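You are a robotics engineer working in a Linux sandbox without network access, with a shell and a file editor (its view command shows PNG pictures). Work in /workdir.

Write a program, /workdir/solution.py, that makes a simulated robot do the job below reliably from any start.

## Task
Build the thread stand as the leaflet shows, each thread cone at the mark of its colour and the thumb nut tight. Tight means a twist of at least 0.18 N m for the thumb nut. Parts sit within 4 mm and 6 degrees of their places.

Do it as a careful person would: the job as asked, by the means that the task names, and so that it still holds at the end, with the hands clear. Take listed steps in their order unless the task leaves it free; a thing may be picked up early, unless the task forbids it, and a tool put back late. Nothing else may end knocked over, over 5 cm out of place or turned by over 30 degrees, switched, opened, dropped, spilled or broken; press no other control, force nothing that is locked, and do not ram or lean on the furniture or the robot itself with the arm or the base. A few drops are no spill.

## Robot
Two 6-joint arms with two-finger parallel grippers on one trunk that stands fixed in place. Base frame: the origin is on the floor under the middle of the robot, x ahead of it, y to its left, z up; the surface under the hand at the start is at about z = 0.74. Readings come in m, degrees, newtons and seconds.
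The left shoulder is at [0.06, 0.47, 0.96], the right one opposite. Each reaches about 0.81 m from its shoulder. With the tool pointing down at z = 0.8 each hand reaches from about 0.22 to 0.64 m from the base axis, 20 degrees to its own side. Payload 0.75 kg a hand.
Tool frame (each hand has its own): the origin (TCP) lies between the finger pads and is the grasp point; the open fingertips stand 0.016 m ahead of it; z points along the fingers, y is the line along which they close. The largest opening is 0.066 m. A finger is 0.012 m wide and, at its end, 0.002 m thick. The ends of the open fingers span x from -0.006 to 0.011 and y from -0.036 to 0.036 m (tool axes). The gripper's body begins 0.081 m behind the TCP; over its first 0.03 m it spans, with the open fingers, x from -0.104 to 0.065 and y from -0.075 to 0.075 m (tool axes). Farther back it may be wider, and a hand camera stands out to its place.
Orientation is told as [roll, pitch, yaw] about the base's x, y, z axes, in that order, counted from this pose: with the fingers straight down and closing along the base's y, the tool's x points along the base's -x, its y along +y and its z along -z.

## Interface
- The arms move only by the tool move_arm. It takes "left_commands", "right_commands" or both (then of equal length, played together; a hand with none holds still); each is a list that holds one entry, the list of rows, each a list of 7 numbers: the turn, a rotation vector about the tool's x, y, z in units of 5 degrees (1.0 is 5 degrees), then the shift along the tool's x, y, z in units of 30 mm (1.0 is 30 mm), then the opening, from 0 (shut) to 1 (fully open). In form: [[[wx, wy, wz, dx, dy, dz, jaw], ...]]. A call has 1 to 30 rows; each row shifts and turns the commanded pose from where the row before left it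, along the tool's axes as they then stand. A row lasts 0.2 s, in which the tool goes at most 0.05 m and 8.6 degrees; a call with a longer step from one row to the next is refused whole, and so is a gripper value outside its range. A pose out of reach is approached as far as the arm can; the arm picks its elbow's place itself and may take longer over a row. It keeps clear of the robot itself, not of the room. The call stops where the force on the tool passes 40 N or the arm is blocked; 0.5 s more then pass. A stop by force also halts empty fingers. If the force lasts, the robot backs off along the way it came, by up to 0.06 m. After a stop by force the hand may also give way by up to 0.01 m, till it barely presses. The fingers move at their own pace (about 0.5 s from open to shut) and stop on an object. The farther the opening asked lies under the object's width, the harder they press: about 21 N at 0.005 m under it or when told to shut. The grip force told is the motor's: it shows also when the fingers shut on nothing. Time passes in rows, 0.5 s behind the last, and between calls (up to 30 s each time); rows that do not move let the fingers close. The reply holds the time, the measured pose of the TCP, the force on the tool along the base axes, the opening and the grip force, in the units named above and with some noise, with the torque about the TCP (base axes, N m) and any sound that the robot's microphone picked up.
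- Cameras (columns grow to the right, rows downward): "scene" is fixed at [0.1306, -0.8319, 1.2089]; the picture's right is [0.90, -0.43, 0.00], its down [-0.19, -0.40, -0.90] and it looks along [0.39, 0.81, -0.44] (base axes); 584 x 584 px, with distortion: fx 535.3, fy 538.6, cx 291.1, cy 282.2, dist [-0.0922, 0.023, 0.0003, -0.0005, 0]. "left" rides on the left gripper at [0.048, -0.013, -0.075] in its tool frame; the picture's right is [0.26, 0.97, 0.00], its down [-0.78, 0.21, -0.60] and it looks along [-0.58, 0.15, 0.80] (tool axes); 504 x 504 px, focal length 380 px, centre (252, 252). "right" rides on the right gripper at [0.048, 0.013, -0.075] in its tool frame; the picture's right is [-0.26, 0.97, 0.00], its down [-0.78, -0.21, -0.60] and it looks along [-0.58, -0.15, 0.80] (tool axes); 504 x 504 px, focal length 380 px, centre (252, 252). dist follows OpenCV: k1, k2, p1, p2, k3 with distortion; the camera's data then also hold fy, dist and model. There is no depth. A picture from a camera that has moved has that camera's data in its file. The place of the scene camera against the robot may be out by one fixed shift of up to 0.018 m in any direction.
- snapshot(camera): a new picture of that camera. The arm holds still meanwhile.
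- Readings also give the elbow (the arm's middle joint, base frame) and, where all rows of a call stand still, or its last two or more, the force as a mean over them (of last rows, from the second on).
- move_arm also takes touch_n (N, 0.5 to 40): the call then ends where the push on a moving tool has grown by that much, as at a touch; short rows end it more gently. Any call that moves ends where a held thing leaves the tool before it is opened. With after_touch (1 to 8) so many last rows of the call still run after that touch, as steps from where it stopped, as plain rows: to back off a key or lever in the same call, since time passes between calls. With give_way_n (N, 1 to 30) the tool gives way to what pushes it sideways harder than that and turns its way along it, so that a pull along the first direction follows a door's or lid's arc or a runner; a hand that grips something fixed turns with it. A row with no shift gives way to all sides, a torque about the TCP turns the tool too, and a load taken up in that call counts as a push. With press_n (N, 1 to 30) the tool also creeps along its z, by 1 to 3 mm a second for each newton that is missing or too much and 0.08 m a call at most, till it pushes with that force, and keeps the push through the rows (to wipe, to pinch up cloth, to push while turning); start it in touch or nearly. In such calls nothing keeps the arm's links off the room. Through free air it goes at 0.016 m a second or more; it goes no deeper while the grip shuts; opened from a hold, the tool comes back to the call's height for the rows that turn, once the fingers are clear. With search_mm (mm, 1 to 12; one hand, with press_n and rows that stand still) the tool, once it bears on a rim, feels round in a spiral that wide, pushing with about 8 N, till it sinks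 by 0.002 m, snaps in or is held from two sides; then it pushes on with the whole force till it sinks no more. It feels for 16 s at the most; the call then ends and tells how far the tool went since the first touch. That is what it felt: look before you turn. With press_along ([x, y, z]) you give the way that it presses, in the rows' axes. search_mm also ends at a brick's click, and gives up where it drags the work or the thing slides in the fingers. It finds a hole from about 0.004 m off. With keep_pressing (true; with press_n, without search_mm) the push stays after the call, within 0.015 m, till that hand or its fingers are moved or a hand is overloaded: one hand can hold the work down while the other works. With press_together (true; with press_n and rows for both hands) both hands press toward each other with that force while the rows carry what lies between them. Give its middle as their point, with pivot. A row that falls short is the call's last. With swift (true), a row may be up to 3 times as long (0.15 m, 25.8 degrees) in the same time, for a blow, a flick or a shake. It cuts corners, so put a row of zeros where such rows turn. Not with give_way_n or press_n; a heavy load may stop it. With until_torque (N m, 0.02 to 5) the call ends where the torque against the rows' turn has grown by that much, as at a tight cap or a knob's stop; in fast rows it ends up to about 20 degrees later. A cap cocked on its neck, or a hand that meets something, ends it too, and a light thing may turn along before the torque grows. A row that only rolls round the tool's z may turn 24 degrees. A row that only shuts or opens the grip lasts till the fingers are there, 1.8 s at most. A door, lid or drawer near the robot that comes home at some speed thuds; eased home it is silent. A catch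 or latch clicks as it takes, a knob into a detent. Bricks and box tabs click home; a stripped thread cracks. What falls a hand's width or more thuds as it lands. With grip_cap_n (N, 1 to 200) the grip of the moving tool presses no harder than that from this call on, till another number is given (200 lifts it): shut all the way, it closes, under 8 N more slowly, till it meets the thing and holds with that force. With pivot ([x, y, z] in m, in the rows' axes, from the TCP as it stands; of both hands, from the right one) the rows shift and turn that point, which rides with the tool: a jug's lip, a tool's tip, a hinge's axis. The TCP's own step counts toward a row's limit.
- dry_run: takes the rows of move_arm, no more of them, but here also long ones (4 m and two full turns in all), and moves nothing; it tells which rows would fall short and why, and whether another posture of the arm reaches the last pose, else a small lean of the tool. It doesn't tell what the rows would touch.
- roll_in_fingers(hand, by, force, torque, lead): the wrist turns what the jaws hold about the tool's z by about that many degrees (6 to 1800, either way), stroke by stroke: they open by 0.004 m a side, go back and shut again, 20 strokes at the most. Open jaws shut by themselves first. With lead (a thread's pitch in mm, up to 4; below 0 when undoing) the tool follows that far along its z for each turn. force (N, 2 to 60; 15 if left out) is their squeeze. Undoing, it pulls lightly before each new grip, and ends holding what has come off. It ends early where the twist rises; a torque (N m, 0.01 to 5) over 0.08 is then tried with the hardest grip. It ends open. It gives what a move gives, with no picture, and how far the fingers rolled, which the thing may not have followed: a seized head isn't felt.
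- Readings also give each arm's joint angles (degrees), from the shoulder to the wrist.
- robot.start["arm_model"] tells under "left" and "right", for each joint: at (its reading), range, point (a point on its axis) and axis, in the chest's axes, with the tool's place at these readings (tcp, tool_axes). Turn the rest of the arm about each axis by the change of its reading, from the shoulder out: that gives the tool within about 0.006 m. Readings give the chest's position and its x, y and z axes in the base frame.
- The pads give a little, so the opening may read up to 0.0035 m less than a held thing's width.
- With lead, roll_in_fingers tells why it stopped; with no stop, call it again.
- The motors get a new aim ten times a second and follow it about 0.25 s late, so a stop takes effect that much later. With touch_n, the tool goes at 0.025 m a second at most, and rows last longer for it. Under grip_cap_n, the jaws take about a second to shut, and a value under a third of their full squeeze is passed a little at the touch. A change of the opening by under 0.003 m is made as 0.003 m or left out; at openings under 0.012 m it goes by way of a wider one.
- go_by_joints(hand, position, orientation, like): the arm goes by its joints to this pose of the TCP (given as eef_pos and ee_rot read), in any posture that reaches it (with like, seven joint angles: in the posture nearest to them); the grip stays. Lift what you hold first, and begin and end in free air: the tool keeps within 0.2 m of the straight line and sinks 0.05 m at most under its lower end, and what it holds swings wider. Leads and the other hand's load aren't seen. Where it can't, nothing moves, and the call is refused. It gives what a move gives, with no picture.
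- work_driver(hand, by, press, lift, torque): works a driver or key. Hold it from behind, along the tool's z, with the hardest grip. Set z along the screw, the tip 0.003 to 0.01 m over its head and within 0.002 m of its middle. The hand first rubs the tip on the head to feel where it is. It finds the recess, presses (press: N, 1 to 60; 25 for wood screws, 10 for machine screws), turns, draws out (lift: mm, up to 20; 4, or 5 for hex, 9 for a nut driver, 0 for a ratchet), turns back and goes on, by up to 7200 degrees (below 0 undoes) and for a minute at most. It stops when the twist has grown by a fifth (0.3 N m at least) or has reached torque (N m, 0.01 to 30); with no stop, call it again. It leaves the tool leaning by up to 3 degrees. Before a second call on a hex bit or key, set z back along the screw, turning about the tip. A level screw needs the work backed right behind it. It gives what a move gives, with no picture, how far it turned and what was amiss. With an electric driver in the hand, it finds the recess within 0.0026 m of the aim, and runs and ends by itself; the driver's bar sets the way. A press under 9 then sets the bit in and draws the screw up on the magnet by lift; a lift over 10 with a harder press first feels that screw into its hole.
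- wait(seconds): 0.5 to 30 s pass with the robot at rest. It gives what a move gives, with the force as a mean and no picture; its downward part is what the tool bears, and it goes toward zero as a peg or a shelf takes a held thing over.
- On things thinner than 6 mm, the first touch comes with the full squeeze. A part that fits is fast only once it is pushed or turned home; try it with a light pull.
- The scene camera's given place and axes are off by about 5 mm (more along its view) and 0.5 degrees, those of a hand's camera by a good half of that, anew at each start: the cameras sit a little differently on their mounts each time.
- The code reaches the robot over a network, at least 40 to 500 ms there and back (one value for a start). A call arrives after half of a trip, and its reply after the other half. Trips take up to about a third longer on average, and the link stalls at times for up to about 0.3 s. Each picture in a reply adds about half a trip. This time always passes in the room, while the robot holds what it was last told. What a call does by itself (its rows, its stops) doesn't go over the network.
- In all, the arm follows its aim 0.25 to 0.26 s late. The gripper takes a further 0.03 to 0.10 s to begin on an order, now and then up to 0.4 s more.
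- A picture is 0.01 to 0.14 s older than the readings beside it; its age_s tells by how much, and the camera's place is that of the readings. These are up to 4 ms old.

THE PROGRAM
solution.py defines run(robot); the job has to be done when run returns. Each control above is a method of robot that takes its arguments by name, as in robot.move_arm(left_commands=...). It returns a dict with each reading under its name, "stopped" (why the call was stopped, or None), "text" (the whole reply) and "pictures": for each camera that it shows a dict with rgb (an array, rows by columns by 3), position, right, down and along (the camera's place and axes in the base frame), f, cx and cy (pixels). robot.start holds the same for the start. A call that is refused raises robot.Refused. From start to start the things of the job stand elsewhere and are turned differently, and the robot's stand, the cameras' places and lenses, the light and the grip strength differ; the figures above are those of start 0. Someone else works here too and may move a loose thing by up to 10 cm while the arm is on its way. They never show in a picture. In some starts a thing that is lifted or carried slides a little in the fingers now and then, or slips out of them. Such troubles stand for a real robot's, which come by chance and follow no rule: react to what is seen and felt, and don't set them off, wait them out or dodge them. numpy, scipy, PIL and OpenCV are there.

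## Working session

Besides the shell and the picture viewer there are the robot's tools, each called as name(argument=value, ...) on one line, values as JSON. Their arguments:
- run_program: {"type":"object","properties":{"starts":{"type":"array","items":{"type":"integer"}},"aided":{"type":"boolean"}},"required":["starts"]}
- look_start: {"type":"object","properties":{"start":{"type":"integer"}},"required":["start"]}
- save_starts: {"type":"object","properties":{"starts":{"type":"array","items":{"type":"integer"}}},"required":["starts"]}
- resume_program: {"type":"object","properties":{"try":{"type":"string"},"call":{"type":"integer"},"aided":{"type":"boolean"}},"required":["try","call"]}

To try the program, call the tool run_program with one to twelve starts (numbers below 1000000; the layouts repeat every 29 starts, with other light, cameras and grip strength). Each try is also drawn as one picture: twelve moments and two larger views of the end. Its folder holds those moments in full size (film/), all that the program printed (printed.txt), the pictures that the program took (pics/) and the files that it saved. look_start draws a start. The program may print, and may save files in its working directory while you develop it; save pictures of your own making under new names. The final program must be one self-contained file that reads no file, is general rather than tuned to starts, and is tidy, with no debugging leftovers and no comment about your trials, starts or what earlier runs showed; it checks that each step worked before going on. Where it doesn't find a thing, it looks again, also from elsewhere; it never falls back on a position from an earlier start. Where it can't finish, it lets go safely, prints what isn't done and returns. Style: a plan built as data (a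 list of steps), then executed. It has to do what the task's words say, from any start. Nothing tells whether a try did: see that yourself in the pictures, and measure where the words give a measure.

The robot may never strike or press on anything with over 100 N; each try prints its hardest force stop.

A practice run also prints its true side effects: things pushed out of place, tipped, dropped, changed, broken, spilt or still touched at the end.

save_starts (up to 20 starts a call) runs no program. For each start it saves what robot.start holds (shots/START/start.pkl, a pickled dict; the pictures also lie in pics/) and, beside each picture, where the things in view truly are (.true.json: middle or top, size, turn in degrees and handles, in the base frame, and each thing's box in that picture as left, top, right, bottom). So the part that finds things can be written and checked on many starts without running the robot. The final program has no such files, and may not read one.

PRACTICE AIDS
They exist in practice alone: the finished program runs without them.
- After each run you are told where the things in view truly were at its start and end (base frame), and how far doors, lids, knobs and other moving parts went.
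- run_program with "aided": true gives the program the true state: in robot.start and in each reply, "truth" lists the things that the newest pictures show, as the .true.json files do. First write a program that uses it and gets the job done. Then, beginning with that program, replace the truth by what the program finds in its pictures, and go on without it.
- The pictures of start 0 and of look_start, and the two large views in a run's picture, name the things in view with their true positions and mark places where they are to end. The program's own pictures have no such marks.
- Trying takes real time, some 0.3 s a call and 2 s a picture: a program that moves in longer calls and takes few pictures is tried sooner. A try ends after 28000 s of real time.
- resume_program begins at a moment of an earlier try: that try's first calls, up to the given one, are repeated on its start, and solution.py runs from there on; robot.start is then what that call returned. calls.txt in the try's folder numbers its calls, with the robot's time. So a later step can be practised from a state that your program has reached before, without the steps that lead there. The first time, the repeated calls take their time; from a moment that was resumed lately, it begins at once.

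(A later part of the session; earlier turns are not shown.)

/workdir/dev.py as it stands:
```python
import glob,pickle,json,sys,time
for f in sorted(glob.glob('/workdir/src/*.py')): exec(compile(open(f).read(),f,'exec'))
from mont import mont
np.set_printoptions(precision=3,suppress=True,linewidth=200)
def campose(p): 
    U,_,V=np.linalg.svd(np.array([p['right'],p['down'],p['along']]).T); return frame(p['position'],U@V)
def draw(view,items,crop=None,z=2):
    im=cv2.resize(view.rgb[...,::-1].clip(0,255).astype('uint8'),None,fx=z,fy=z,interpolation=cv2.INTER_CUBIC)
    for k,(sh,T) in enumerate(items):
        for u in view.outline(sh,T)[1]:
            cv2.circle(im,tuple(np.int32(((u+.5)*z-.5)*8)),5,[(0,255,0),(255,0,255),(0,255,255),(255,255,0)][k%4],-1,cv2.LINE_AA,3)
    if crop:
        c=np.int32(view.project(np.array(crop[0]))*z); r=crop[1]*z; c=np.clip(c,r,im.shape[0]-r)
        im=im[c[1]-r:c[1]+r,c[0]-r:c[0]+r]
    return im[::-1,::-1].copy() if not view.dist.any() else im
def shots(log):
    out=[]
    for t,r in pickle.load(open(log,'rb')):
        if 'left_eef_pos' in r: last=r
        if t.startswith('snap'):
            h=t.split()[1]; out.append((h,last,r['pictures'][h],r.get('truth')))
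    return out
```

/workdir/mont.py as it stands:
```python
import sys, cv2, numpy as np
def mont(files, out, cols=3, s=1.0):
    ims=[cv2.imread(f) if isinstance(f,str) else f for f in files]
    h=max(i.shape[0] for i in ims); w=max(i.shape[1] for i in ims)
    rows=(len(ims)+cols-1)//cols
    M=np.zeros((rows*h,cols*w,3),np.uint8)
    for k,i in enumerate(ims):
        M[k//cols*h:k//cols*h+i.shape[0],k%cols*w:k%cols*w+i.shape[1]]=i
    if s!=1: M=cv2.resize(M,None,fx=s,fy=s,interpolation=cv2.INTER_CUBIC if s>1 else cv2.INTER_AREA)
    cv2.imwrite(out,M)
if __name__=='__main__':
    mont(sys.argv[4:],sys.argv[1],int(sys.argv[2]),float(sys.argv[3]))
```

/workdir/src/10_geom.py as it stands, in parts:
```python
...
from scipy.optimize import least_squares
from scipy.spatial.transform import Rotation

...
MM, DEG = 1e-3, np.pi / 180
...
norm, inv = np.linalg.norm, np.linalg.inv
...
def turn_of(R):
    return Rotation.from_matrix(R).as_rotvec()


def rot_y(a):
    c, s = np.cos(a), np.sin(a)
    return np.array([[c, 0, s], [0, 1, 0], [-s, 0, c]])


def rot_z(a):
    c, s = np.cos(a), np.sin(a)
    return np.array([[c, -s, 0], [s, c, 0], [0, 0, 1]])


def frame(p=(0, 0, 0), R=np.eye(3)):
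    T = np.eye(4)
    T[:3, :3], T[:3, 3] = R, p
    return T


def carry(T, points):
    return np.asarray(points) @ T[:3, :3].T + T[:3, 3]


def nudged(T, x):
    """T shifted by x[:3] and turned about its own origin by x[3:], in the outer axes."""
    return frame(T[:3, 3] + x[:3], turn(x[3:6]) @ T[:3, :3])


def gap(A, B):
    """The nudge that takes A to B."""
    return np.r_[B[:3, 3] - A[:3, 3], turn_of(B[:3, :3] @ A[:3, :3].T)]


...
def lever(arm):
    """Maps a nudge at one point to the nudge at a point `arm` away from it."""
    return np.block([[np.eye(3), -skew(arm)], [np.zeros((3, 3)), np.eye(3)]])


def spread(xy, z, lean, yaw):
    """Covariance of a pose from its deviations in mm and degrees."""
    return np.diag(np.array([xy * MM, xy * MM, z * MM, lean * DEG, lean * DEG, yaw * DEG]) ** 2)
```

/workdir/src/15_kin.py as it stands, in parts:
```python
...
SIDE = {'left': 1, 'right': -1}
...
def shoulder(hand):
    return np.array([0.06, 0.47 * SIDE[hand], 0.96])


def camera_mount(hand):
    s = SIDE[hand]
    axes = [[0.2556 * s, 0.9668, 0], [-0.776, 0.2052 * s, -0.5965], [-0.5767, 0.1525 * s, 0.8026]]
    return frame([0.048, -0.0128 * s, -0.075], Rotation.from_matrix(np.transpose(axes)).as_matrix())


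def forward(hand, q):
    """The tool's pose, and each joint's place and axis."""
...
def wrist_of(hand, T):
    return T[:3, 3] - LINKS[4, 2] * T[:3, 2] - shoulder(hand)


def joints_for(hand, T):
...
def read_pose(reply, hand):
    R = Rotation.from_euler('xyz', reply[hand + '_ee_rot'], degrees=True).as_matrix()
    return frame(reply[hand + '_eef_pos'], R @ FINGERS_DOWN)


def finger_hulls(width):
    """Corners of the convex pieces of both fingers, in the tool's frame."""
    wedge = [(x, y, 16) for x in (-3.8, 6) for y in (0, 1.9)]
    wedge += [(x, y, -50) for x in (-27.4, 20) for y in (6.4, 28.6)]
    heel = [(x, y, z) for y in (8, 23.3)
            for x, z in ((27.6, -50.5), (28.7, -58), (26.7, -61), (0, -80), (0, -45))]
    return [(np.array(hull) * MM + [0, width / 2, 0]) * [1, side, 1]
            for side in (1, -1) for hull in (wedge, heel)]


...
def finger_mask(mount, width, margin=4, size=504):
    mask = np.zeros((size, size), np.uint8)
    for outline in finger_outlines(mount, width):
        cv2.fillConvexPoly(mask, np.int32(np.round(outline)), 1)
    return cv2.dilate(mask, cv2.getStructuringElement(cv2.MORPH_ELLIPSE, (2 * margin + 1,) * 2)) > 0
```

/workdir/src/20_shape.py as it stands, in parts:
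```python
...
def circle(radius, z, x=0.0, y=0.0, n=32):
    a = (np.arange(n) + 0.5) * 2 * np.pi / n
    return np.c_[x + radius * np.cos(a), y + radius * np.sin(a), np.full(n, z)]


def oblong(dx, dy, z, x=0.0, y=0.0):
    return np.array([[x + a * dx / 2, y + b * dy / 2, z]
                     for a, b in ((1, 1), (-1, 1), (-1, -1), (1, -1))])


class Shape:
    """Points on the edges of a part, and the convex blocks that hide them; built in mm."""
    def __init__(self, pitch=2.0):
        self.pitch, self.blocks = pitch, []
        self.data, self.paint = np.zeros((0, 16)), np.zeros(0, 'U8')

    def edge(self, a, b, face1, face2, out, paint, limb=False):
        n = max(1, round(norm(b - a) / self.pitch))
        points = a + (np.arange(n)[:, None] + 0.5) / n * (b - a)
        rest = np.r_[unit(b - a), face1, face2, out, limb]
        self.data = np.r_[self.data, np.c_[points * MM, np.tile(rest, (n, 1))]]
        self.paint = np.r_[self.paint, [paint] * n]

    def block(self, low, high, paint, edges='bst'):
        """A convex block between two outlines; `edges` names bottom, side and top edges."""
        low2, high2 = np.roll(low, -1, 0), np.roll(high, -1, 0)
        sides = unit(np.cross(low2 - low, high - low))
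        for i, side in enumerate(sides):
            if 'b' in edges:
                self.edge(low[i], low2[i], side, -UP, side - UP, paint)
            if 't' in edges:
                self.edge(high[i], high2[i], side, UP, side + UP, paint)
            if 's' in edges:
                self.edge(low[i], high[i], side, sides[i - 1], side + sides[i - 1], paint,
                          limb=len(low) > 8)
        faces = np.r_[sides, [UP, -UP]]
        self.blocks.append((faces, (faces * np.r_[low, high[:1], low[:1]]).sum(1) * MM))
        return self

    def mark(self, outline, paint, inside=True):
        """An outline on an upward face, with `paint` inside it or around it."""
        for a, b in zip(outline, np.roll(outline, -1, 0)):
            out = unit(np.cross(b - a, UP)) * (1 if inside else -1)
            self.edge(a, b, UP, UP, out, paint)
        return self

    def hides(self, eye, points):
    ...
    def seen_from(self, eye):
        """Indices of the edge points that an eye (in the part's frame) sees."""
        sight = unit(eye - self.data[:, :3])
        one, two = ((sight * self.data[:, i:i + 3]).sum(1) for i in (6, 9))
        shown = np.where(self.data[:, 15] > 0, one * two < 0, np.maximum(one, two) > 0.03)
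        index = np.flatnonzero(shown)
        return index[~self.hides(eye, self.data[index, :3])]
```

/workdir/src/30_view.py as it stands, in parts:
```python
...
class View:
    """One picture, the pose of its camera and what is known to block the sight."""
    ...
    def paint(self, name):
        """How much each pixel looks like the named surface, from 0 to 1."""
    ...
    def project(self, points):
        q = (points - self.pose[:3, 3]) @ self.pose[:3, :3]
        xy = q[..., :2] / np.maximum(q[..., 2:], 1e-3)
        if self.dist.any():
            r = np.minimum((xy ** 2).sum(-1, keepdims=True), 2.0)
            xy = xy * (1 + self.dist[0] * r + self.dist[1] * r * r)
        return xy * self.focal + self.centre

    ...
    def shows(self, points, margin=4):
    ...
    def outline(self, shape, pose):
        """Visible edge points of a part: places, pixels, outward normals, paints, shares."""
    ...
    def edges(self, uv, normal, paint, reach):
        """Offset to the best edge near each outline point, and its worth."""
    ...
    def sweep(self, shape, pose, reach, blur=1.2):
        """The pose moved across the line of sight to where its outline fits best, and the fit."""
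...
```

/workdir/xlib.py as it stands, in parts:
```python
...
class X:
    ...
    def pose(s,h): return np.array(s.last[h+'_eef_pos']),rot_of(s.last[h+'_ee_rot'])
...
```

View /workdir/v/a.png

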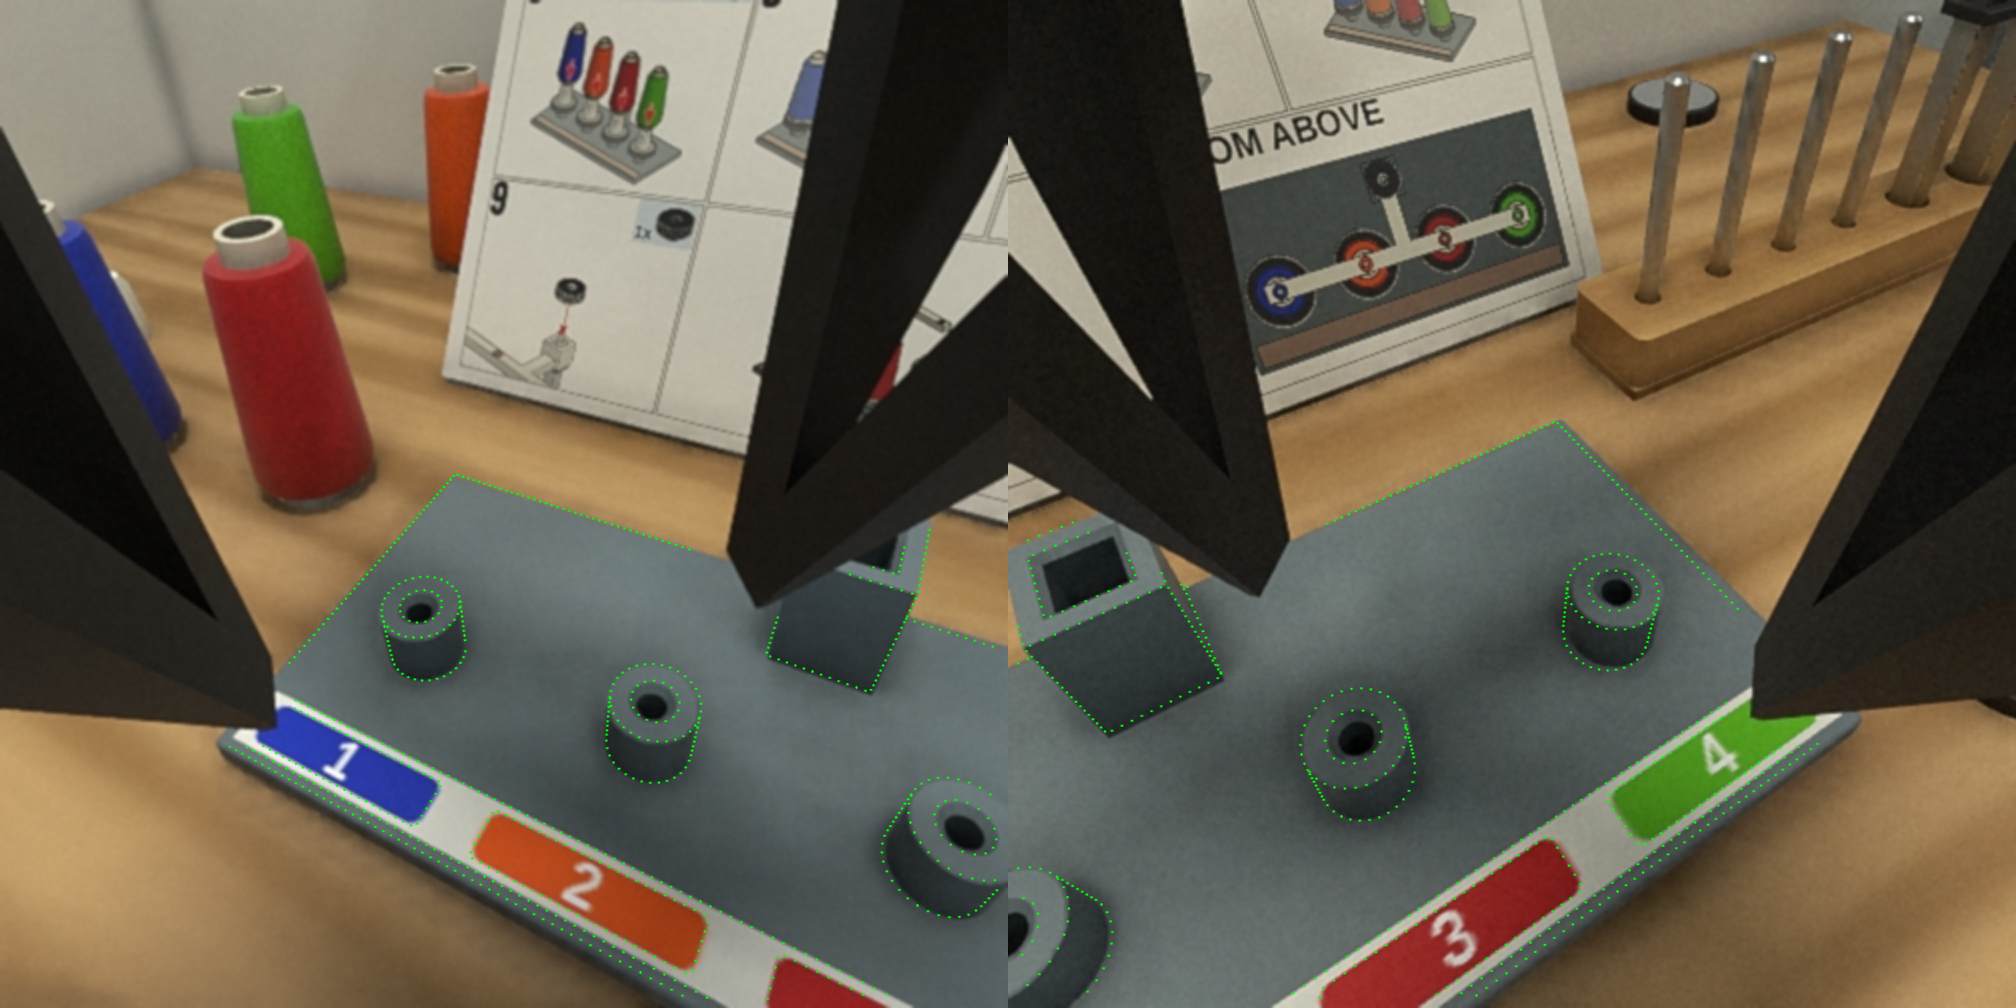

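```bash
cd /workdir; python - <<'EOF'
import re
s=open('src/20_shape.py').read()
s=s.replace("np.zeros((0, 16))","np.zeros((0, 17))")
s=s.replace("def edge(self, a, b, face1, face2, out, paint, limb=False):","def edge(self, a, b, face1, face2, out, paint, limb=False, sunk=0.0):")
s=s.replace("out, limb]","out, limb, sunk * MM]")
s=s.replace("""            if 't' in edges:
                self.edge(high[i], high2[i], side, UP, side + UP, paint)""","""            if 't' in edges.lower():
                self.edge(high[i], high2[i], side, UP, side + UP, paint, limb='T' in edges)""")
s=s.replace('''"""A convex block between two outlines; `edges` names bottom, side and top edges."""''','''"""A convex block between two outlines.

        `edges` names those that show: b(ottom), s(ide), t(op), or T for a rounded top edge.
        """''')
s=s.replace("def mark(self, outline, paint, inside=True):","def mark(self, outline, paint, inside=True, sunk=0.0):")
s=s.replace("self.edge(a, b, UP, UP, out, paint)","self.edge(a, b, UP, UP, out, paint, sunk=sunk)")
s=s.replace("return index[~self.hides(eye, self.data[index, :3])]","return index[~self.hides(eye, self.data[index, :3] + self.data[index, 16:] * UP)]")
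open('src/20_shape.py','w').write(s)
EOF
cat >> dev.py <<'EOF'
def refine(build,g,obs,sig,iters=4,cov=spread(5,5,3,3),reach=2.0,names=None):
    """obs: list of [view,pose]; refines shape parameters g (mm) with prior sig"""
    g=np.array(g,float); g0=g.copy(); sig=np.maximum(np.broadcast_to(sig,g.shape),1e-4); G=[o[1] for o in obs]
    for it in range(iters):
        sh=build(g); D=[]
        for i in range(len(g)):
            for e in (1e-3,-1e-3):
                s2=build(g+e*np.eye(len(g))[i])
                if len(s2.data)==len(sh.data): break
            D.append((s2.data[:,:3]-sh.data[:,:3])/e)
        D=np.array(D); H=np.diag(1/sig**2); b=(g0-g)/sig**2; sup=[]
        for o,gs in zip(obs,G):
            v=o[0]; f=Fit(v,sh,gs,cov,o[1],(reach+1,reach,1.5)); o[1]=T=f.pose; sup.append(f.support)
            idx=sh.seen_from(carry(inv(T),v.pose[:3,3])); idx=idx[v.shows(carry(T,sh.data[idx,:3]))]
            P,uv,n,pa,w=v.outline(sh,T); off,wo=v.edges(uv,n,pa,reach)
            gr=np.stack([((v.project(P+1e-5*e)-uv)*n).sum(1)/1e-5 for e in np.eye(3)],1)
            J=np.c_[gr,np.cross(P-T[:3,3],gr)]; K=((D[:,idx]@T[:3,:3].T)*gr).sum(2).T
            w=w*wo**2/(1+(off/(reach*.6))**2)**2
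            sft=lever(gs[:3,3]-v.pose[:3,3]); pr=inv(cov+sft@v.doubt@sft.T)
            A=inv(J.T@(J*w[:,None])+pr); C=K.T@(J*w[:,None])
            H+=K.T@(K*w[:,None])-C@A@C.T; b+=K.T@(w*off)-C@A@(J.T@(w*off)+pr@gap(T,gs))
        g=g+np.linalg.solve(H,b)
    sd=np.sqrt(np.diag(inv(H)))
    print('support %.2f'%np.mean(sup),' '.join('%s=%.2f(%.2f)'%(n,a,b) for n,a,b in zip(names.split(',') if names else range(99),g,sd)))
    return g
EOF
cat > t2.py <<'EOF'
from dev import *
N='t,hb,sp,hx,sx,sw,rb,rh,si,lx,lw,ll,px,pw,pl,ps,W,L,tt,st,ri,di,sj,dj'
def base(g):
    t,hb,sp,hx,sx,sw,rb,rh,si,lx,lw,ll,px,pw,pl,ps,W,L,tt,st,ri,di,sj,dj=g
    s=Shape(2.5)
    s.block(oblong(W,L,0),oblong(W,L,tt),'grey','T')
    for i,c in enumerate(('blue','orange','red','green')):
        y=(1.5-i)*sp
        s.block(circle(rb,t,hx,y),circle(rb,hb,hx,y),'grey').mark(circle(rh,hb,hx,y,16),'grey',False).mark(circle(ri,hb-di,hx,y,16),'any',sunk=di)
        s.mark(oblong(pw,pl,t,px,(1.5-i)*ps),c)
    s.block(oblong(sw,sw,t,sx),oblong(sw,sw,st,sx),'grey').mark(oblong(si,si,st,sx),'grey',False).mark(oblong(sj,sj,st-dj,sx),'any',sunk=dj)
    s.mark(oblong(lw,ll,t,lx),'white')
    return s
g0=np.array([12,33.5,74.5,-12,48.5,30.6,12,6.5,20,-56,19,294,-56,14,59,75.5,135.5,299.5,11.5,56,4.2,2.5,16.5,2])
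if __name__=='__main__':
  out=pickle.load(open('v/base.pkl','rb')); obs=[]
  S={st:shots(f'runs/008_start{st}/log.pkl') for st in (0,9,17)}
  for st,k,h,_,T,B in out:
    if k%28<22 and k%2==0:
        p=S[st][k][2]; obs.append([View(p,campose(p),spread(8,8,3,3),finger_mask(camera_mount(h),.066,14)),T])
  sig=np.ones(24)*2; sig[19]=.01; sig[17]=.01
  g=refine(base,g0,obs,sig,6,names=N,reach=2.5); g=refine(base,g,obs,sig,4,names=N,reach=1.5); print(list(g.round(2)))
  mont([draw(obs[i][0],[(base(g),obs[i][1])],(carry(obs[i][1],[0,0,.03]),125),z=3) for i in (1,17)],'v/a.png',2,1)
EOF
time python t2.py
```

```text
support 0.94 t=12.11(0.04) hb=31.60(0.04) sp=74.18(0.03) hx=-12.00(0.06) sx=46.10(0.07) sw=30.11(0.03) rb=11.94(0.01) rh=6.10(0.02) si=19.81(0.07) lx=-55.12(0.05) lw=18.24(0.02) ll=290.79(0.13) px=-55.22(0.05) pw=13.56(0.02) pl=57.76(0.05) ps=74.11(0.04) W=134.99(0.10) L=299.50(0.01) tt=11.19(0.07) st=56.00(0.01) ri=4.00(0.02) di=1.69(0.03) sj=15.90(0.06) dj=2.02(0.04)
support 0.94 t=12.23(0.05) hb=31.58(0.05) sp=74.02(0.03) hx=-12.09(0.06) sx=45.86(0.07) sw=30.04(0.03) rb=11.92(0.01) rh=6.17(0.02) si=19.84(0.07) lx=-55.12(0.05) lw=18.19(0.02) ll=290.23(0.14) px=-55.22(0.05) pw=13.54(0.02) pl=57.72(0.06) ps=73.80(0.04) W=134.95(0.11) L=299.50(0.01) tt=11.05(0.08) st=56.00(0.01) ri=4.00(0.02) di=1.64(0.04) sj=15.90(0.06) dj=2.04(0.05)
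[np.float64(12.23), np.float64(31.58), np.float64(74.02), np.float64(-12.09), np.float64(45.86), np.float64(30.04), np.float64(11.92), np.float64(6.17), np.float64(19.84), np.float64(-55.12), np.float64(18.19), np.float64(290.23), np.float64(-55.22), np.float64(13.54), np.float64(57.72), np.float64(73.8), np.float64(134.95), np.float64(299.5), np.float64(11.05), np.float64(56.0), np.float64(4.0), np.float64(1.64), np.float64(15.9), np.float64(2.04)]
real	0m36.937s
user	0m34.839s
sys	0m1.489s
```

View /workdir/v/a.png

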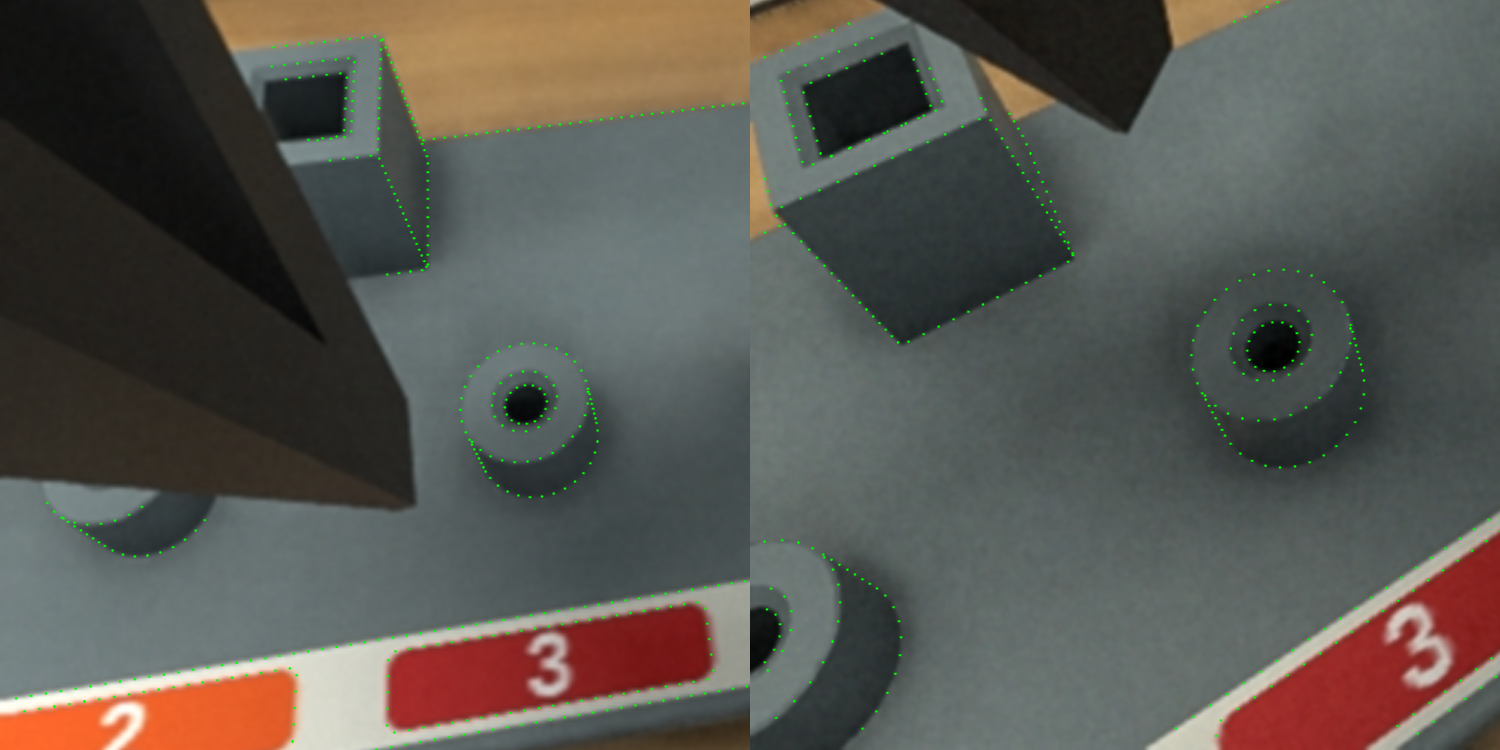

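```bash
cd /workdir; cat > t3.py <<'EOF'
from t2 import *
g=[12,31.7,74,-12,46,30,11.95,6.15,19.9,-55,18.2,290.2,-55.1,13.55,57.7,73.9,135,299.5,11,56,4,1.7,15.9,2]
sh=base(np.array(g)); out=pickle.load(open('v/base.pkl','rb')); D=[]
S={st:shots(f'runs/008_start{st}/log.pkl') for st in (0,9,17)}
for st,k,h,_,T,B in out:
    p=S[st][k][2]; r=S[st][k][1]; v=View(p,campose(p),spread(8,8,3,3),finger_mask(camera_mount(h),.066,14))
    f=Fit(v,sh,T,spread(50,50,20,20))
    D.append(dict(st=st,k=k,h=h,sup=f.support,rel=inv(f.pose)@v.pose,tool=read_pose(r,h),cam=v.pose,q=np.delete(r[h+'_joint angles'],2)*DEG,B=B,cov=f.cov,F=r[h+'_force'],M=r[h+'_torque']))
pickle.dump(D,open('v/cal.pkl','wb'))
print(np.sort([d['sup'] for d in D])[::16]); print(np.median([np.sqrt(np.diag(d['cov'])) for d in D],0)/[MM,MM,MM,DEG,DEG,DEG])
EOF
python t3.py
cat > t4.py <<'EOF'
from dev import *
D=pickle.load(open('v/cal.pkl','rb'))
for d in D:
    d['tool']=d['cam']@inv(camera_mount(d['h'])); q=joints_for(d['h'],d['tool']); d['qi']=q
print('IK vs read',np.std([d['qi']-d['q'] for d in D],0)/DEG)
def grav(h,q):
    T,P,A=forward(h,q)
    pts=[(P[1]+P[2])/2,(P[2]+P[4])/2+0*P[4],P[4]+.07*T[:3,2]]; ms=[.9,.9,1.1]; first=[1,2,4]
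    return np.array([sum(A[j]@np.cross(c-P[j],[0,0,-9.81*m]) for c,m,f in zip(pts,ms,first) if f>=j or (j==3 and f==4)) for j in range(6)])
for i,d in enumerate(D):
    d['g']=grav(d['h'],d['qi']); d['dq']=d['qi']-D[i-1]['qi'] if d['k']%28 else np.zeros(6)
def run(name,feat,n,sig):
  print('==',name)
  for st in (0,9,17):
    E=[d for d in D if d['st']==st]
    def res(x,raw=False):
        B=nudged(E[0]['B'],np.r_[x[0],x[1],0,0,0,x[2]]); r=[]
        for d in E:
            y=x[3:].reshape(2,-1)[int(d['h']=='left')]
            C=forward(d['h'],d['qi']+feat(d,y[6:]))[0]@nudged(camera_mount(d['h']),y[:6])
            tcp=inv(camera_mount(d['h']))
            r.append(gap(C@tcp,B@d['rel']@tcp)/[MM,MM,MM,DEG,DEG,DEG])
        if raw: return np.array(r)
        return np.r_[(np.array(r)/[.5,.5,.5,.1,.1,.1]).ravel(),x[:3]/[.001,.001,.01],(x[3:].reshape(2,-1)/np.r_[[.003]*3,[.006]*3,sig]).ravel()]
    s=least_squares(res,np.zeros(3+2*(6+n)),x_scale=.01,loss='soft_l1',f_scale=2,max_nfev=15)
    print(st,'rms',res(s.x,True).std(0).round(2),'base',(s.x[:3]/[MM,MM,DEG]).round(1))
    for y in s.x[3:].reshape(2,-1): print('   m',(y[:3]/MM).round(1),(y[3:6]/DEG).round(1),*[a.round(2) for a in np.split(y[6:]/DEG,range(6,n,6))])
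    for d,r in zip(E,res(s.x,True)): d['res']=r
if __name__=='__main__':
  run('offset',lambda d,y:y,6,[.03]*6)
  run('offset+grav',lambda d,y:y[:6]+y[6:12]*d['g'],12,[.03]*6+[.02]*6)
  run('offset+grav+dir',lambda d,y:y[:6]+y[6:12]*d['g']+y[12:]*np.tanh(d['dq']/.01),18,[.03]*6+[.02]*6+[.01]*6)
EOF
time python t4.py
```

```text
[0.87  0.906 0.928 0.937 0.941 0.944 0.947 0.951 0.956 0.96  0.964]
[0.15  0.099 0.217 0.131 0.154 0.067]
IK vs read [58.65   0.104  0.176 21.809  0.142 70.312]
== offset
0 rms [0.58 0.35 0.36 0.07 0.11 0.08] base [ 4.4 -1.8 -0.3]
   m [-0.6  1.5 -4.8] [0.  0.2 0.6] [-1.15  0.36  0.06  0.9   1.03  0.63]
   m [ 1.4 -2.3  0.7] [-0.1  0.1 -0.5] [-0.96  0.42 -0.48  1.45 -2.08 -0.57]
9 rms [0.46 0.3  0.35 0.07 0.08 0.05] base [1.4 1.4 0.2]
   m [ 0.5  0.  -1.4] [-0.1 -0.3 -1. ] [-0.4  -0.28  0.4   1.77 -0.66 -1.73]
   m [ 0.9  2.6 -0.4] [0.1 0.1 0. ] [ 1.95 -0.31 -0.01 -4.31  1.5   0.1 ]
17 rms [0.29 0.35 0.33 0.06 0.07 0.07] base [-2.  -3.7 -0.1]
   m [ 1.6 -1.5 -6.1] [-0.2  0.   0. ] [ 0.28  0.34  0.23 -2.49  1.39 -1.96]
   m [-1.5 -1.8 -1.7] [ 0.  -0.   0.1] [ 0.46  0.15 -0.23 -2.34  0.59  1.66]
== offset+grav
0 rms [0.28 0.24 0.29 0.05 0.08 0.04] base [ 4.3 -1.6 -0.5]
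   m [ 0.4  1.5 -4.7] [0.1 0.1 0. ] [-1.17  0.73 -0.61  1.01  1.27  1.32] [-0.   -0.02  0.06 -0.71  0.13 -0.  ]
   m [ 0.9 -0.8 -1.2] [-0.   0.1 -0. ] [-1.05  0.57 -0.71  1.54 -2.49 -1.03] [ 0.   -0.01  0.12  0.13 -0.09  0.  ]
9 rms [0.43 0.28 0.34 0.05 0.08 0.05] base [0.9 1.  0.2]
   m [ 0.5  0.7 -0.9] [-0.2 -0.4 -0.4] [-0.4  -0.7   0.46  1.74 -0.62 -2.3 ] [-0.    0.03  0.02  0.55 -0.05  0.  ]
   m [ 0.9  2.5 -0.7] [ 0.1  0.1 -0. ] [ 1.89 -0.2  -0.34 -4.3   1.55  0.09] [-0.   -0.01  0.07  0.15 -0.2   0.  ]
17 rms [0.28 0.34 0.33 0.05 0.07 0.06] base [-2.1 -3.7 -0.1]
   m [ 1.7 -2.3 -5.6] [-0.1  0.1 -0.7] [ 0.31  0.24  0.   -2.44  1.34 -1.23] [ 0.    0.    0.06 -0.15  0.54  0.  ]
   m [-1.3 -1.3 -1.7] [ 0.  -0.   0.6] [ 0.45  0.15 -0.23 -2.34  0.58  1.07] [-0.   -0.    0.01  0.02  0.08  0.  ]
== offset+grav+dir
0 rms [0.3  0.24 0.27 0.05 0.08 0.04] base [ 4.3 -1.8 -0.5]
   m [ 0.3  1.5 -4.6] [0.1 0.1 0. ] [-1.18  0.66 -0.58  1.01  1.29  1.31] [-0.   -0.01  0.06 -0.72  0.07  0.  ] [ 0.01 -0.01 -0.   -0.02 -0.02 -0.01]
   m [ 0.8 -0.6 -1.7] [-0.   0.1 -0. ] [-1.08  0.72 -0.71  1.55 -2.52 -1.05] [-0.   -0.02  0.12  0.22 -0.18 -0.  ] [ 0.    0.01 -0.01  0.   -0.02 -0.01]
9 rms [0.69 0.56 0.59 0.22 0.28 0.1 ] base [ 0.6  0.1 -0.2]
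   m [ 1.3  0.2 -0.5] [-0.2 -0.3 -1. ] [-0.33 -0.34  0.09  1.53 -0.61 -1.07] [-0.   -0.02  0.12  0.08 -0.22  0.  ] [-0.    0.04 -0.03 -0.02 -0.03 -0.04]
   m [ 0.2  2.9 -0.6] [-0.2  0.2  0.1] [ 1.68 -0.43  0.01 -3.89  0.99  0.11] [-0.   -0.01  0.11  0.14 -0.15 -0.  ] [-0.02  0.02  0.1  -0.02  0.    0.08]
17 rms [0.28 0.35 0.34 0.06 0.07 0.06] base [-2.8 -3.9 -0.1]
   m [ 1.6 -2.4 -5.5] [-0.1  0.1 -0.9] [ 0.37  0.04  0.04 -2.47  1.27 -0.97] [ 0.    0.01  0.1  -0.15  0.38 -0.  ] [ 0.01 -0.01 -0.01 -0.03 -0.01 -0.02]
   m [-1.3 -1.3 -1.5] [ 0.  -0.   0.8] [ 0.37 -0.02 -0.05 -2.33  0.57  0.86] [ 0.    0.01 -0.01 -0.01 -0.02  0.  ] [-0.   -0.01 -0.02 -0.02 -0.04 -0.01]
real	1m24.869s
user	1m37.058s
sys	0m0.032s
```

```bash
cd /workdir
python - <<'EOF'
s=open('/workdir/src/20_shape.py').read()
s=s.replace("    def mark(self,",'''    def hull(self, corners, paint):
        """A convex block around some corners, of which only the silhouette shows."""
        hull = ConvexHull(corners)
        faces = hull.equations[:, :3]
        for i, (ends, neighbours) in enumerate(zip(hull.simplices, hull.neighbors)):
            for k, j in enumerate(neighbours):
                if i < j and faces[i] @ faces[j] < 0.995:
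                    self.edge(*corners[np.delete(ends, k)], faces[i], faces[j], faces[i] + faces[j], paint, True)
        self.blocks.append((faces, -hull.equations[:, 3] * MM))
        return self

    def mark(self,''')
open('/workdir/src/20_shape.py','w').write(s)
s=open('/workdir/src/10_geom.py').read()
s=s.replace("from scipy.spatial.transform","from scipy.spatial import ConvexHull\nfrom scipy.spatial.transform")
open('/workdir/src/10_geom.py','w').write(s)
EOF
cat > t5.py <<'EOF'
from dev import *
N='x0,x1,y0,y1,xa,xb,ya,yb,zt'
def fing(g,w=66):
    x0,x1,y0,y1,xa,xb,ya,yb,zt=g; s=Shape(0.8)
    A=np.array([(x,y,zt) for x in (x0,x1) for y in (y0,y1)]+[(x,y,-50) for x in (xa,xb) for y in (ya,yb)])
    for sg in (1,-1):
        lo=(A[[7,5,4,6]]+[0,w/2,0])*[1,sg,1]; hi=(A[[3,1,0,2]]+[0,w/2,0])*[1,sg,1]
        if sg<0: lo,hi=lo[::-1],hi[::-1]
        n=len(s.data); s.block(lo,hi,'black','st'); s.data[n:,15]=1
    k=s.data[:,2]>-.036; s.data=s.data[k]; s.paint=s.paint[k]
    return s
g0=np.array([-3.8,6,0,1.9,-27.4,20,6.4,28.6,16])
if __name__=='__main__':
  obs=[]; MD=np.zeros((6,6)); cov=np.zeros((6,6))
  for st in range(29):
    s=pickle.load(open(f'shots/{st}/start.pkl','rb'))
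    for h in SIDE:
        v=View(s['pictures'][h],camera_mount(h),spread(2,2,.3,.3))
        T,sc=v.sweep(fing(g0),np.eye(4),30); f=Fit(v,fing(g0),np.eye(4),cov,T,(10,8,6,4,3,2,1.5)); 
        if f.support>.6: obs.append([v,f.pose,h,st])
  print(len(obs))
  def mounts(): return np.array([gap(camera_mount(o[2]),inv(o[1])@camera_mount(o[2]))/[MM,MM,MM,DEG,DEG,DEG] for o in obs])
  m=mounts(); print(m.mean(0),m.std(0))
  for o,x in zip(obs,m):
      if o[3] in (0,9,17): print(o[2:],x)
  for sel in ('left','right'): k=[o[2]==sel for o in obs]; print(sel,m[k].mean(0),m[k].std(0))
  mont([draw(o[0],[(fing(g0),o[1])],z=1)[:400] for o in obs[:3]],'v/a.png',3,1)
EOF
python t5.py
```

```text
54
[-2.287 -0.151  0.358 -0.02   0.054  0.039] [1.861 1.675 2.389 0.165 0.115 0.209]
['left', 0] [-0.962 -0.903 -0.004 -0.066  0.111 -0.019]
['right', 0] [-1.265  1.635 -2.732  0.037  0.037  0.154]
['left', 9] [-1.09   2.055 -1.032 -0.093  0.067  0.044]
['right', 9] [-1.977  2.202 -0.522  0.025 -0.176  0.068]
['left', 17] [-3.386 -1.989 -1.04  -0.058 -0.005  0.042]
['right', 17] [-0.589 -0.888 -4.172 -0.163 -0.026  0.15 ]
left [-2.517 -0.101  0.484 -0.001  0.055 -0.08 ] [2.033 1.752 2.228 0.183 0.117 0.155]
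right [-2.057 -0.201  0.231 -0.04   0.053  0.159] [1.639 1.592 2.534 0.141 0.112 0.187]
```

```bash
cd /workdir; sed -i 's/for x in (-3.8, 6) for y/for x in (-1.6, 8.2) for y/; s/for x in (-27.4, 20) for y/for x in (-25.2, 22.2) for y/; s/((27.6, -50.5), (28.7, -58), (26.7, -61), (0, -80), (0, -45))/((29.8, -50.5), (30.9, -58), (28.9, -61), (0, -80), (0, -45))/' src/15_kin.py
python - <<'EOF'
import pickle,numpy as np
for st in range(29):
    s=pickle.load(open(f'/workdir/shots/{st}/start.pkl','rb'))
    if st in (0,8,12,15,20,23,27,5): print(st,s['right_eef_pos'],s['right_joint angles'],s['left_eef_pos'],s['left_joint angles'],s['chest position'])
EOF
cat > e7.py <<'EOF'
import pickle
def rows_to(T0,Ts,jaw):
    rows=[]
    for T in Ts:
        d=inv(T0)@T; rows.append([*map(float,turn_of(d[:3,:3])/(5*DEG)),*map(float,d[:3,3]/.03),jaw]); T0=T
    return rows
def run(robot):
    rng=np.random.default_rng(2); L=[]; like=lambda h,q:[float(a) for a in np.insert(q/DEG*([-1,1,1,-1,1,-1] if h=='left' else 1),2,0)]
    Q={}
    for h in SIDE:
        T=frame([.3,.42*SIDE[h],1.02],FINGERS_DOWN); Q[h]=joints_for(h,T)
        r=robot.go_by_joints(hand=h,position=list(T[:3,3]),orientation=[0,0,0],like=like(h,Q[h])); print(r['text'][:60],r[h+'_eef_pos'],r[h+'_ee_rot'],r[h+'_joint angles'],Q[h]/DEG)
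    def go(G,tag):
        n=max(int(max(np.ceil(norm(gap(forward(h,Q[h])[0],forward(h,G[h])[0])[:3])/.03),np.ceil(abs(G[h]-Q[h]).sum()/(7*DEG)))) for h in SIDE); n=min(max(n,1),30)
        c={h+'_commands':[rows_to(forward(h,Q[h])[0],[forward(h,Q[h]+(G[h]-Q[h])*(i+1)/n)[0] for i in range(n)],1.)] for h in SIDE}
        r=robot.move_arm(**c); Q.update(G); L.append((tag,dict(G),r))
        if r['stopped'] or 'reach' in r['text']: print('!!',r['text'][:200])
    for k in range(14):
        G={}
        for h in SIDE:
            while True:
                az=rng.uniform(-10,35)*DEG*-SIDE[h]; rad=rng.uniform(.3,.66)
                T=frame(shoulder(h)*[1,1,0]+[rad*np.cos(az),rad*np.sin(az),rng.uniform(.95,1.05)],rot_z(az+rng.uniform(-.6,.6))@rot_y(-rng.uniform(0,.6))@FINGERS_DOWN)
                q=joints_for(h,T)
                if norm(wrist_of(h,T))<.59 and q[4]>.4 and abs(T[1,3])>.24 and T[0,3]<.66: break
            G[h]=q
        go(G,'big')
        for a in (2,1,.5,.3,.2):
            go({h:Q[h]+rng.normal(0,a*DEG,6) for h in SIDE},a)
        d={h:rng.choice([-1,1],6)*DEG for h in SIDE}
        for a in (2,.1,.1,.1,.1,.2,.2): go({h:Q[h]+d[h]*a for h in SIDE},'ramp')
    pickle.dump(L,open('log.pkl','wb'))
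EOF
cat src/*.py e7.py > solution.py
```

```text
0 [0.3488, -0.0423, 0.9964] [55.9, 35.3, 0.0, 49.8, 0.1, 96.3, 55.5] [0.4115, 0.4021, 1.028] [11.0, 0.7, 0.0, 95.4, -0.1, 85.0, 10.9] [-0.0, -0.0001, 0.9602]
5 [0.3508, -0.012, 0.9933] [57.6, 45.0, 0.0, 33.0, 0.1, 103.5, 57.0] [0.3402, 0.3035, 1.0085] [30.7, -4.7, 0.0, 105.4, 0.0, 80.4, 30.6] [-0.0, -0.0001, 0.96]
8 [0.4093, -0.5582, 0.9407] [-14.2, 5.5, 0.0, 106.6, -0.1, 69.6, -14.1] [0.3506, 0.4386, 1.0487] [6.1, -11.9, 0.0, 105.3, 0.1, 87.7, 6.1] [0.0001, -0.0001, 0.9601]
12 [0.3903, -0.6139, 0.9406] [-23.5, 5.5, 0.0, 106.6, -0.1, 69.5, -23.3] [0.4378, 0.4129, 1.0311] [8.6, 5.3, 0.0, 89.0, 0.0, 87.0, 8.4] [0.0001, -0.0001, 0.9601]
15 [0.387, -0.6235, 0.9761] [-25.1, 3.5, 0.0, 102.0, -0.1, 76.1, -25.0] [0.389, 0.3583, 1.0114] [18.8, -0.8, 0.0, 100.3, 0.0, 81.6, 18.7] [-0.0001, -0.0, 0.9599]
20 [0.3867, -0.6247, 1.0023] [-25.3, 2.5, 0.0, 98.1, -0.1, 81.0, -25.1] [0.3792, 0.2822, 1.0153] [30.5, 3.4, 0.0, 94.5, 0.0, 83.4, 30.3] [-0.0, 0.0, 0.96]
23 [0.3826, -0.6323, 0.9768] [-26.6, 3.4, 0.0, 101.9, -0.1, 76.4, -26.5] [0.3485, 0.307, 0.9924] [29.5, -3.0, 0.0, 106.6, 0.0, 77.5, 29.3] [-0.0001, 0.0, 0.9599]
27 [0.3928, -0.6087, 0.9427] [-22.6, 5.4, 0.0, 106.3, 0.0, 69.9, -22.4] [0.3743, 0.4255, 1.0328] [8.1, -6.9, 0.0, 103.1, -0.1, 84.9, 8.0] [-0.0001, 0.0001, 0.9601]
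```

run_program(starts=[0,8,9])

```text
start 0: the program ran to its end; ended at 205 s after 184 calls; force stops 0; side effects: none; picture: runs/010_start0/film.png
truly, at the start (base frame, m): thread stand base middle [0.404, 0.038, 0.768], turned -89.0 degrees; spool pin middle [0.5, -0.165, 0.796], turned -90.0 degrees; spool plate middle [0.313, -0.411, 0.744], turned 128.0 degrees; cone holder middle [0.342, 0.342, 0.759], turned -32.0 degrees; blue thread cone middle [0.432, 0.348, 0.795], turned -121.0 degrees; spool pin middle [0.5, -0.2, 0.796], turned -90.0 degrees; spool plate middle [0.336, -0.177, 0.744], turned -97.0 degrees; cone holder middle [0.276, 0.436, 0.759], turned -101.0 degrees; orange thread cone middle [0.668, 0.305, 0.795], turned 2.0 degrees; spool pin middle [0.5, -0.235, 0.796], turned -90.0 degrees; spool plate middle [0.328, -0.287, 0.744], turned 110.0 degrees; cone holder middle [0.501, 0.436, 0.759], turned 113.0 degrees; red thread cone middle [0.452, 0.25, 0.795], turned -112.0 degrees; spool pin middle [0.5, -0.27, 0.796], turned -90.0 degrees; spool plate middle [0.687, -0.333, 0.744], turned -16.0 degrees; cone holder middle [0.252, 0.374, 0.759], turned 54.0 degrees
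truly, at the end (base frame, m): thread stand base middle [0.404, 0.038, 0.768], turned -89.0 degrees; spool pin middle [0.5, -0.165, 0.796], turned -90.0 degrees; spool plate middle [0.313, -0.411, 0.744], turned 128.0 degrees; cone holder middle [0.342, 0.342, 0.759], turned -32.0 degrees; blue thread cone middle [0.432, 0.348, 0.795], turned -121.0 degrees; spool pin middle [0.5, -0.2, 0.796], turned -90.0 degrees; spool plate middle [0.336, -0.177, 0.744], turned -97.0 degrees; cone holder middle [0.276, 0.436, 0.759], turned -101.0 degrees; orange thread cone middle [0.668, 0.305, 0.795], turned 2.0 degrees; spool pin middle [0.5, -0.235, 0.796], turned -90.0 degrees; spool plate middle [0.328, -0.287, 0.744], turned 110.0 degrees; cone holder middle [0.501, 0.436, 0.759], turned 113.0 degrees; red thread cone middle [0.452, 0.25, 0.795], turned -112.0 degrees; spool pin middle [0.5, -0.27, 0.796], turned -90.0 degrees; spool plate middle [0.687, -0.333, 0.744], turned -16.0 degrees; cone holder middle [0.252, 0.374, 0.759], turned 54.0 degrees
t: 1.3
left_eef_pos: [0.3001, 0.4212, 1.0158]
left_ee_rot: [ [0.3001, 0.4212, 1.0158] [0.3, 1.1, 0.0] [11.6, -20.1, 0.0, 119.1, -0.1, 82.3, 11.6] [-11.76828893 -21.01190095 119.0061435    0.          82.00575746
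 -11.76828893]
t: 3.4
left_eef_pos: [0.2992, 0.4211, 1.0153]
left_ee_rot: [ [0.3, -0.419, 1.0159] [-0.4, 1.1, 0.0] [12.1, -20.0, 0.0, 118.9, -0.1, 82.3, 12.0] [ 11.76828893 -21.01190095 119.0061435    0.          82.00575746
  11.76828893]

start 8: the program ran to its end; ended at 214 s after 184 calls; force stops 0; side effects: none; picture: runs/010_start8/film.png
truly, at the start (base frame, m): thread stand base middle [0.434, 0.142, 0.768], turned -88.0 degrees; spool pin middle [0.471, -0.052, 0.796], turned -87.0 degrees; spool plate middle [0.302, -0.266, 0.744], turned -150.0 degrees; cone holder middle [0.279, 0.548, 0.759], turned 55.0 degrees; blue thread cone middle [0.431, 0.534, 0.795], turned -121.0 degrees; spool pin middle [0.473, -0.087, 0.796], turned -87.0 degrees; spool plate middle [0.627, -0.206, 0.744], turned 20.0 degrees; cone holder middle [0.287, 0.287, 0.759], turned 10.0 degrees; orange thread cone middle [0.548, 0.461, 0.795], turned 131.0 degrees; spool pin middle [0.475, -0.122, 0.796], turned -87.0 degrees; spool plate middle [0.334, -0.072, 0.744], turned 2.0 degrees; cone holder middle [0.292, 0.337, 0.759], turned -12.0 degrees; red thread cone middle [0.371, 0.354, 0.795], turned -118.0 degrees; spool pin middle [0.476, -0.157, 0.796], turned -87.0 degrees; spool plate middle [0.391, -0.245, 0.744], turned -1.0 degrees; cone holder middle [0.279, 0.405, 0.759], turned -78.0 degrees
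truly, at the end (base frame, m): thread stand base middle [0.434, 0.142, 0.768], turned -88.0 degrees; spool pin middle [0.471, -0.052, 0.796], turned -87.0 degrees; spool plate middle [0.302, -0.266, 0.744], turned -150.0 degrees; cone holder middle [0.279, 0.548, 0.759], turned 55.0 degrees; blue thread cone middle [0.431, 0.534, 0.795], turned -121.0 degrees; spool pin middle [0.473, -0.087, 0.796], turned -87.0 degrees; spool plate middle [0.627, -0.206, 0.744], turned 20.0 degrees; cone holder middle [0.287, 0.287, 0.759], turned 10.0 degrees; orange thread cone middle [0.548, 0.461, 0.795], turned 131.0 degrees; spool pin middle [0.475, -0.122, 0.796], turned -87.0 degrees; spool plate middle [0.334, -0.072, 0.744], turned 2.0 degrees; cone holder middle [0.292, 0.337, 0.759], turned -12.0 degrees; red thread cone middle [0.371, 0.354, 0.795], turned -118.0 degrees; spool pin middle [0.476, -0.157, 0.796], turned -87.0 degrees; spool plate middle [0.391, -0.245, 0.744], turned -1.0 degrees; cone holder middle [0.279, 0.405, 0.759], turned -78.0 degrees
t: 1.1
left_eef_pos: [0.3007, 0.4221, 1.0164]
left_ee_rot: [ [0.3007, 0.4221, 1.0164] [0.1, 0.8, 0.0] [11.2, -20.3, 0.0, 119.0, 0.1, 82.1, 11.2] [-11.76828893 -21.01190095 119.0061435    0.          82.00575746
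 -11.76828893]
t: 2.4
left_eef_pos: [0.3001, 0.4218, 1.016]
left_ee_rot: [0 [0.302, -0.4215, 1.0164] [0.0, 0.6, 0.1] [11.3, -20.2, 0.0, 119.0, 0.1, 81.8, 11.1] [ 11.76828893 -21.01190095 119.0061435    0.          82.00575746
  11.76828893]

start 9: the program ran to its end; ended at 241 s after 184 calls; force stops 0; side effects: none; picture: runs/010_start9/film.png
truly, at the start (base frame, m): thread stand base middle [0.442, 0.024, 0.768], turned -89.0 degrees; spool pin middle [0.5, -0.165, 0.796], turned -90.0 degrees; spool plate middle [0.296, -0.207, 0.744], turned 119.0 degrees; cone holder middle [0.265, 0.349, 0.759], turned -150.0 degrees; blue thread cone middle [0.367, 0.348, 0.795], turned -98.0 degrees; spool pin middle [0.5, -0.2, 0.796], turned -90.0 degrees; spool plate middle [0.393, -0.327, 0.744], turned 96.0 degrees; cone holder middle [0.492, 0.302, 0.759], turned 133.0 degrees; orange thread cone middle [0.559, 0.374, 0.795], turned -39.0 degrees; spool pin middle [0.5, -0.235, 0.796], turned -90.0 degrees; spool plate middle [0.297, -0.328, 0.744], turned -105.0 degrees; cone holder middle [0.285, 0.219, 0.759], turned 63.0 degrees; red thread cone middle [0.429, 0.228, 0.795], turned -92.0 degrees; spool pin middle [0.5, -0.27, 0.796], turned -90.0 degrees; spool plate middle [0.272, -0.429, 0.744], turned -156.0 degrees; cone holder middle [0.358, 0.236, 0.759], turned -161.0 degrees
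truly, at the end (base frame, m): thread stand base middle [0.442, 0.024, 0.768], turned -89.0 degrees; spool pin middle [0.5, -0.165, 0.796], turned -90.0 degrees; spool plate middle [0.296, -0.207, 0.744], turned 119.0 degrees; cone holder middle [0.265, 0.349, 0.759], turned -150.0 degrees; blue thread cone middle [0.367, 0.348, 0.795], turned -98.0 degrees; spool pin middle [0.5, -0.2, 0.796], turned -90.0 degrees; cone holder middle [0.492, 0.302, 0.759], turned 133.0 degrees; orange thread cone middle [0.559, 0.374, 0.795], turned -39.0 degrees; spool pin middle [0.5, -0.235, 0.796], turned -90.0 degrees; cone holder middle [0.285, 0.219, 0.759], turned 63.0 degrees; red thread cone middle [0.429, 0.228, 0.795], turned -92.0 degrees; spool pin middle [0.5, -0.27, 0.796], turned -90.0 degrees; spool plate middle [0.272, -0.429, 0.744], turned -156.0 degrees; cone holder middle [0.358, 0.236, 0.759], turned -161.0 degrees; green thread cone middle [0.444, 0.535, 0.795], turned 146.0 degrees; lower mast middle [0.5, -0.355, 0.813], turned -90.0 degrees
t: 1.3
left_eef_pos: [0.3004, 0.4183, 1.0163]
left_ee_rot: [ [0.3004, 0.4183, 1.0163] [0.2, 1.0, 0.0] [12.1, -20.1, 0.0, 119.0, 0.0, 82.2, 12.1] [-11.76828893 -21.01190095 119.0061435    0.          82.00575746
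 -11.76828893]
t: 3.5
left_eef_pos: [0.2993, 0.4184, 1.0158]
left_ee_rot: [ [0.3004, -0.4189, 1.0162] [-0.3, 1.0, 0.1] [12.1, -20.1, 0.0, 119.0, 0.0, 82.2, 12.0] [ 11.76828893 -21.01190095 119.0061435    0.          82.00575746
  11.76828893]
```

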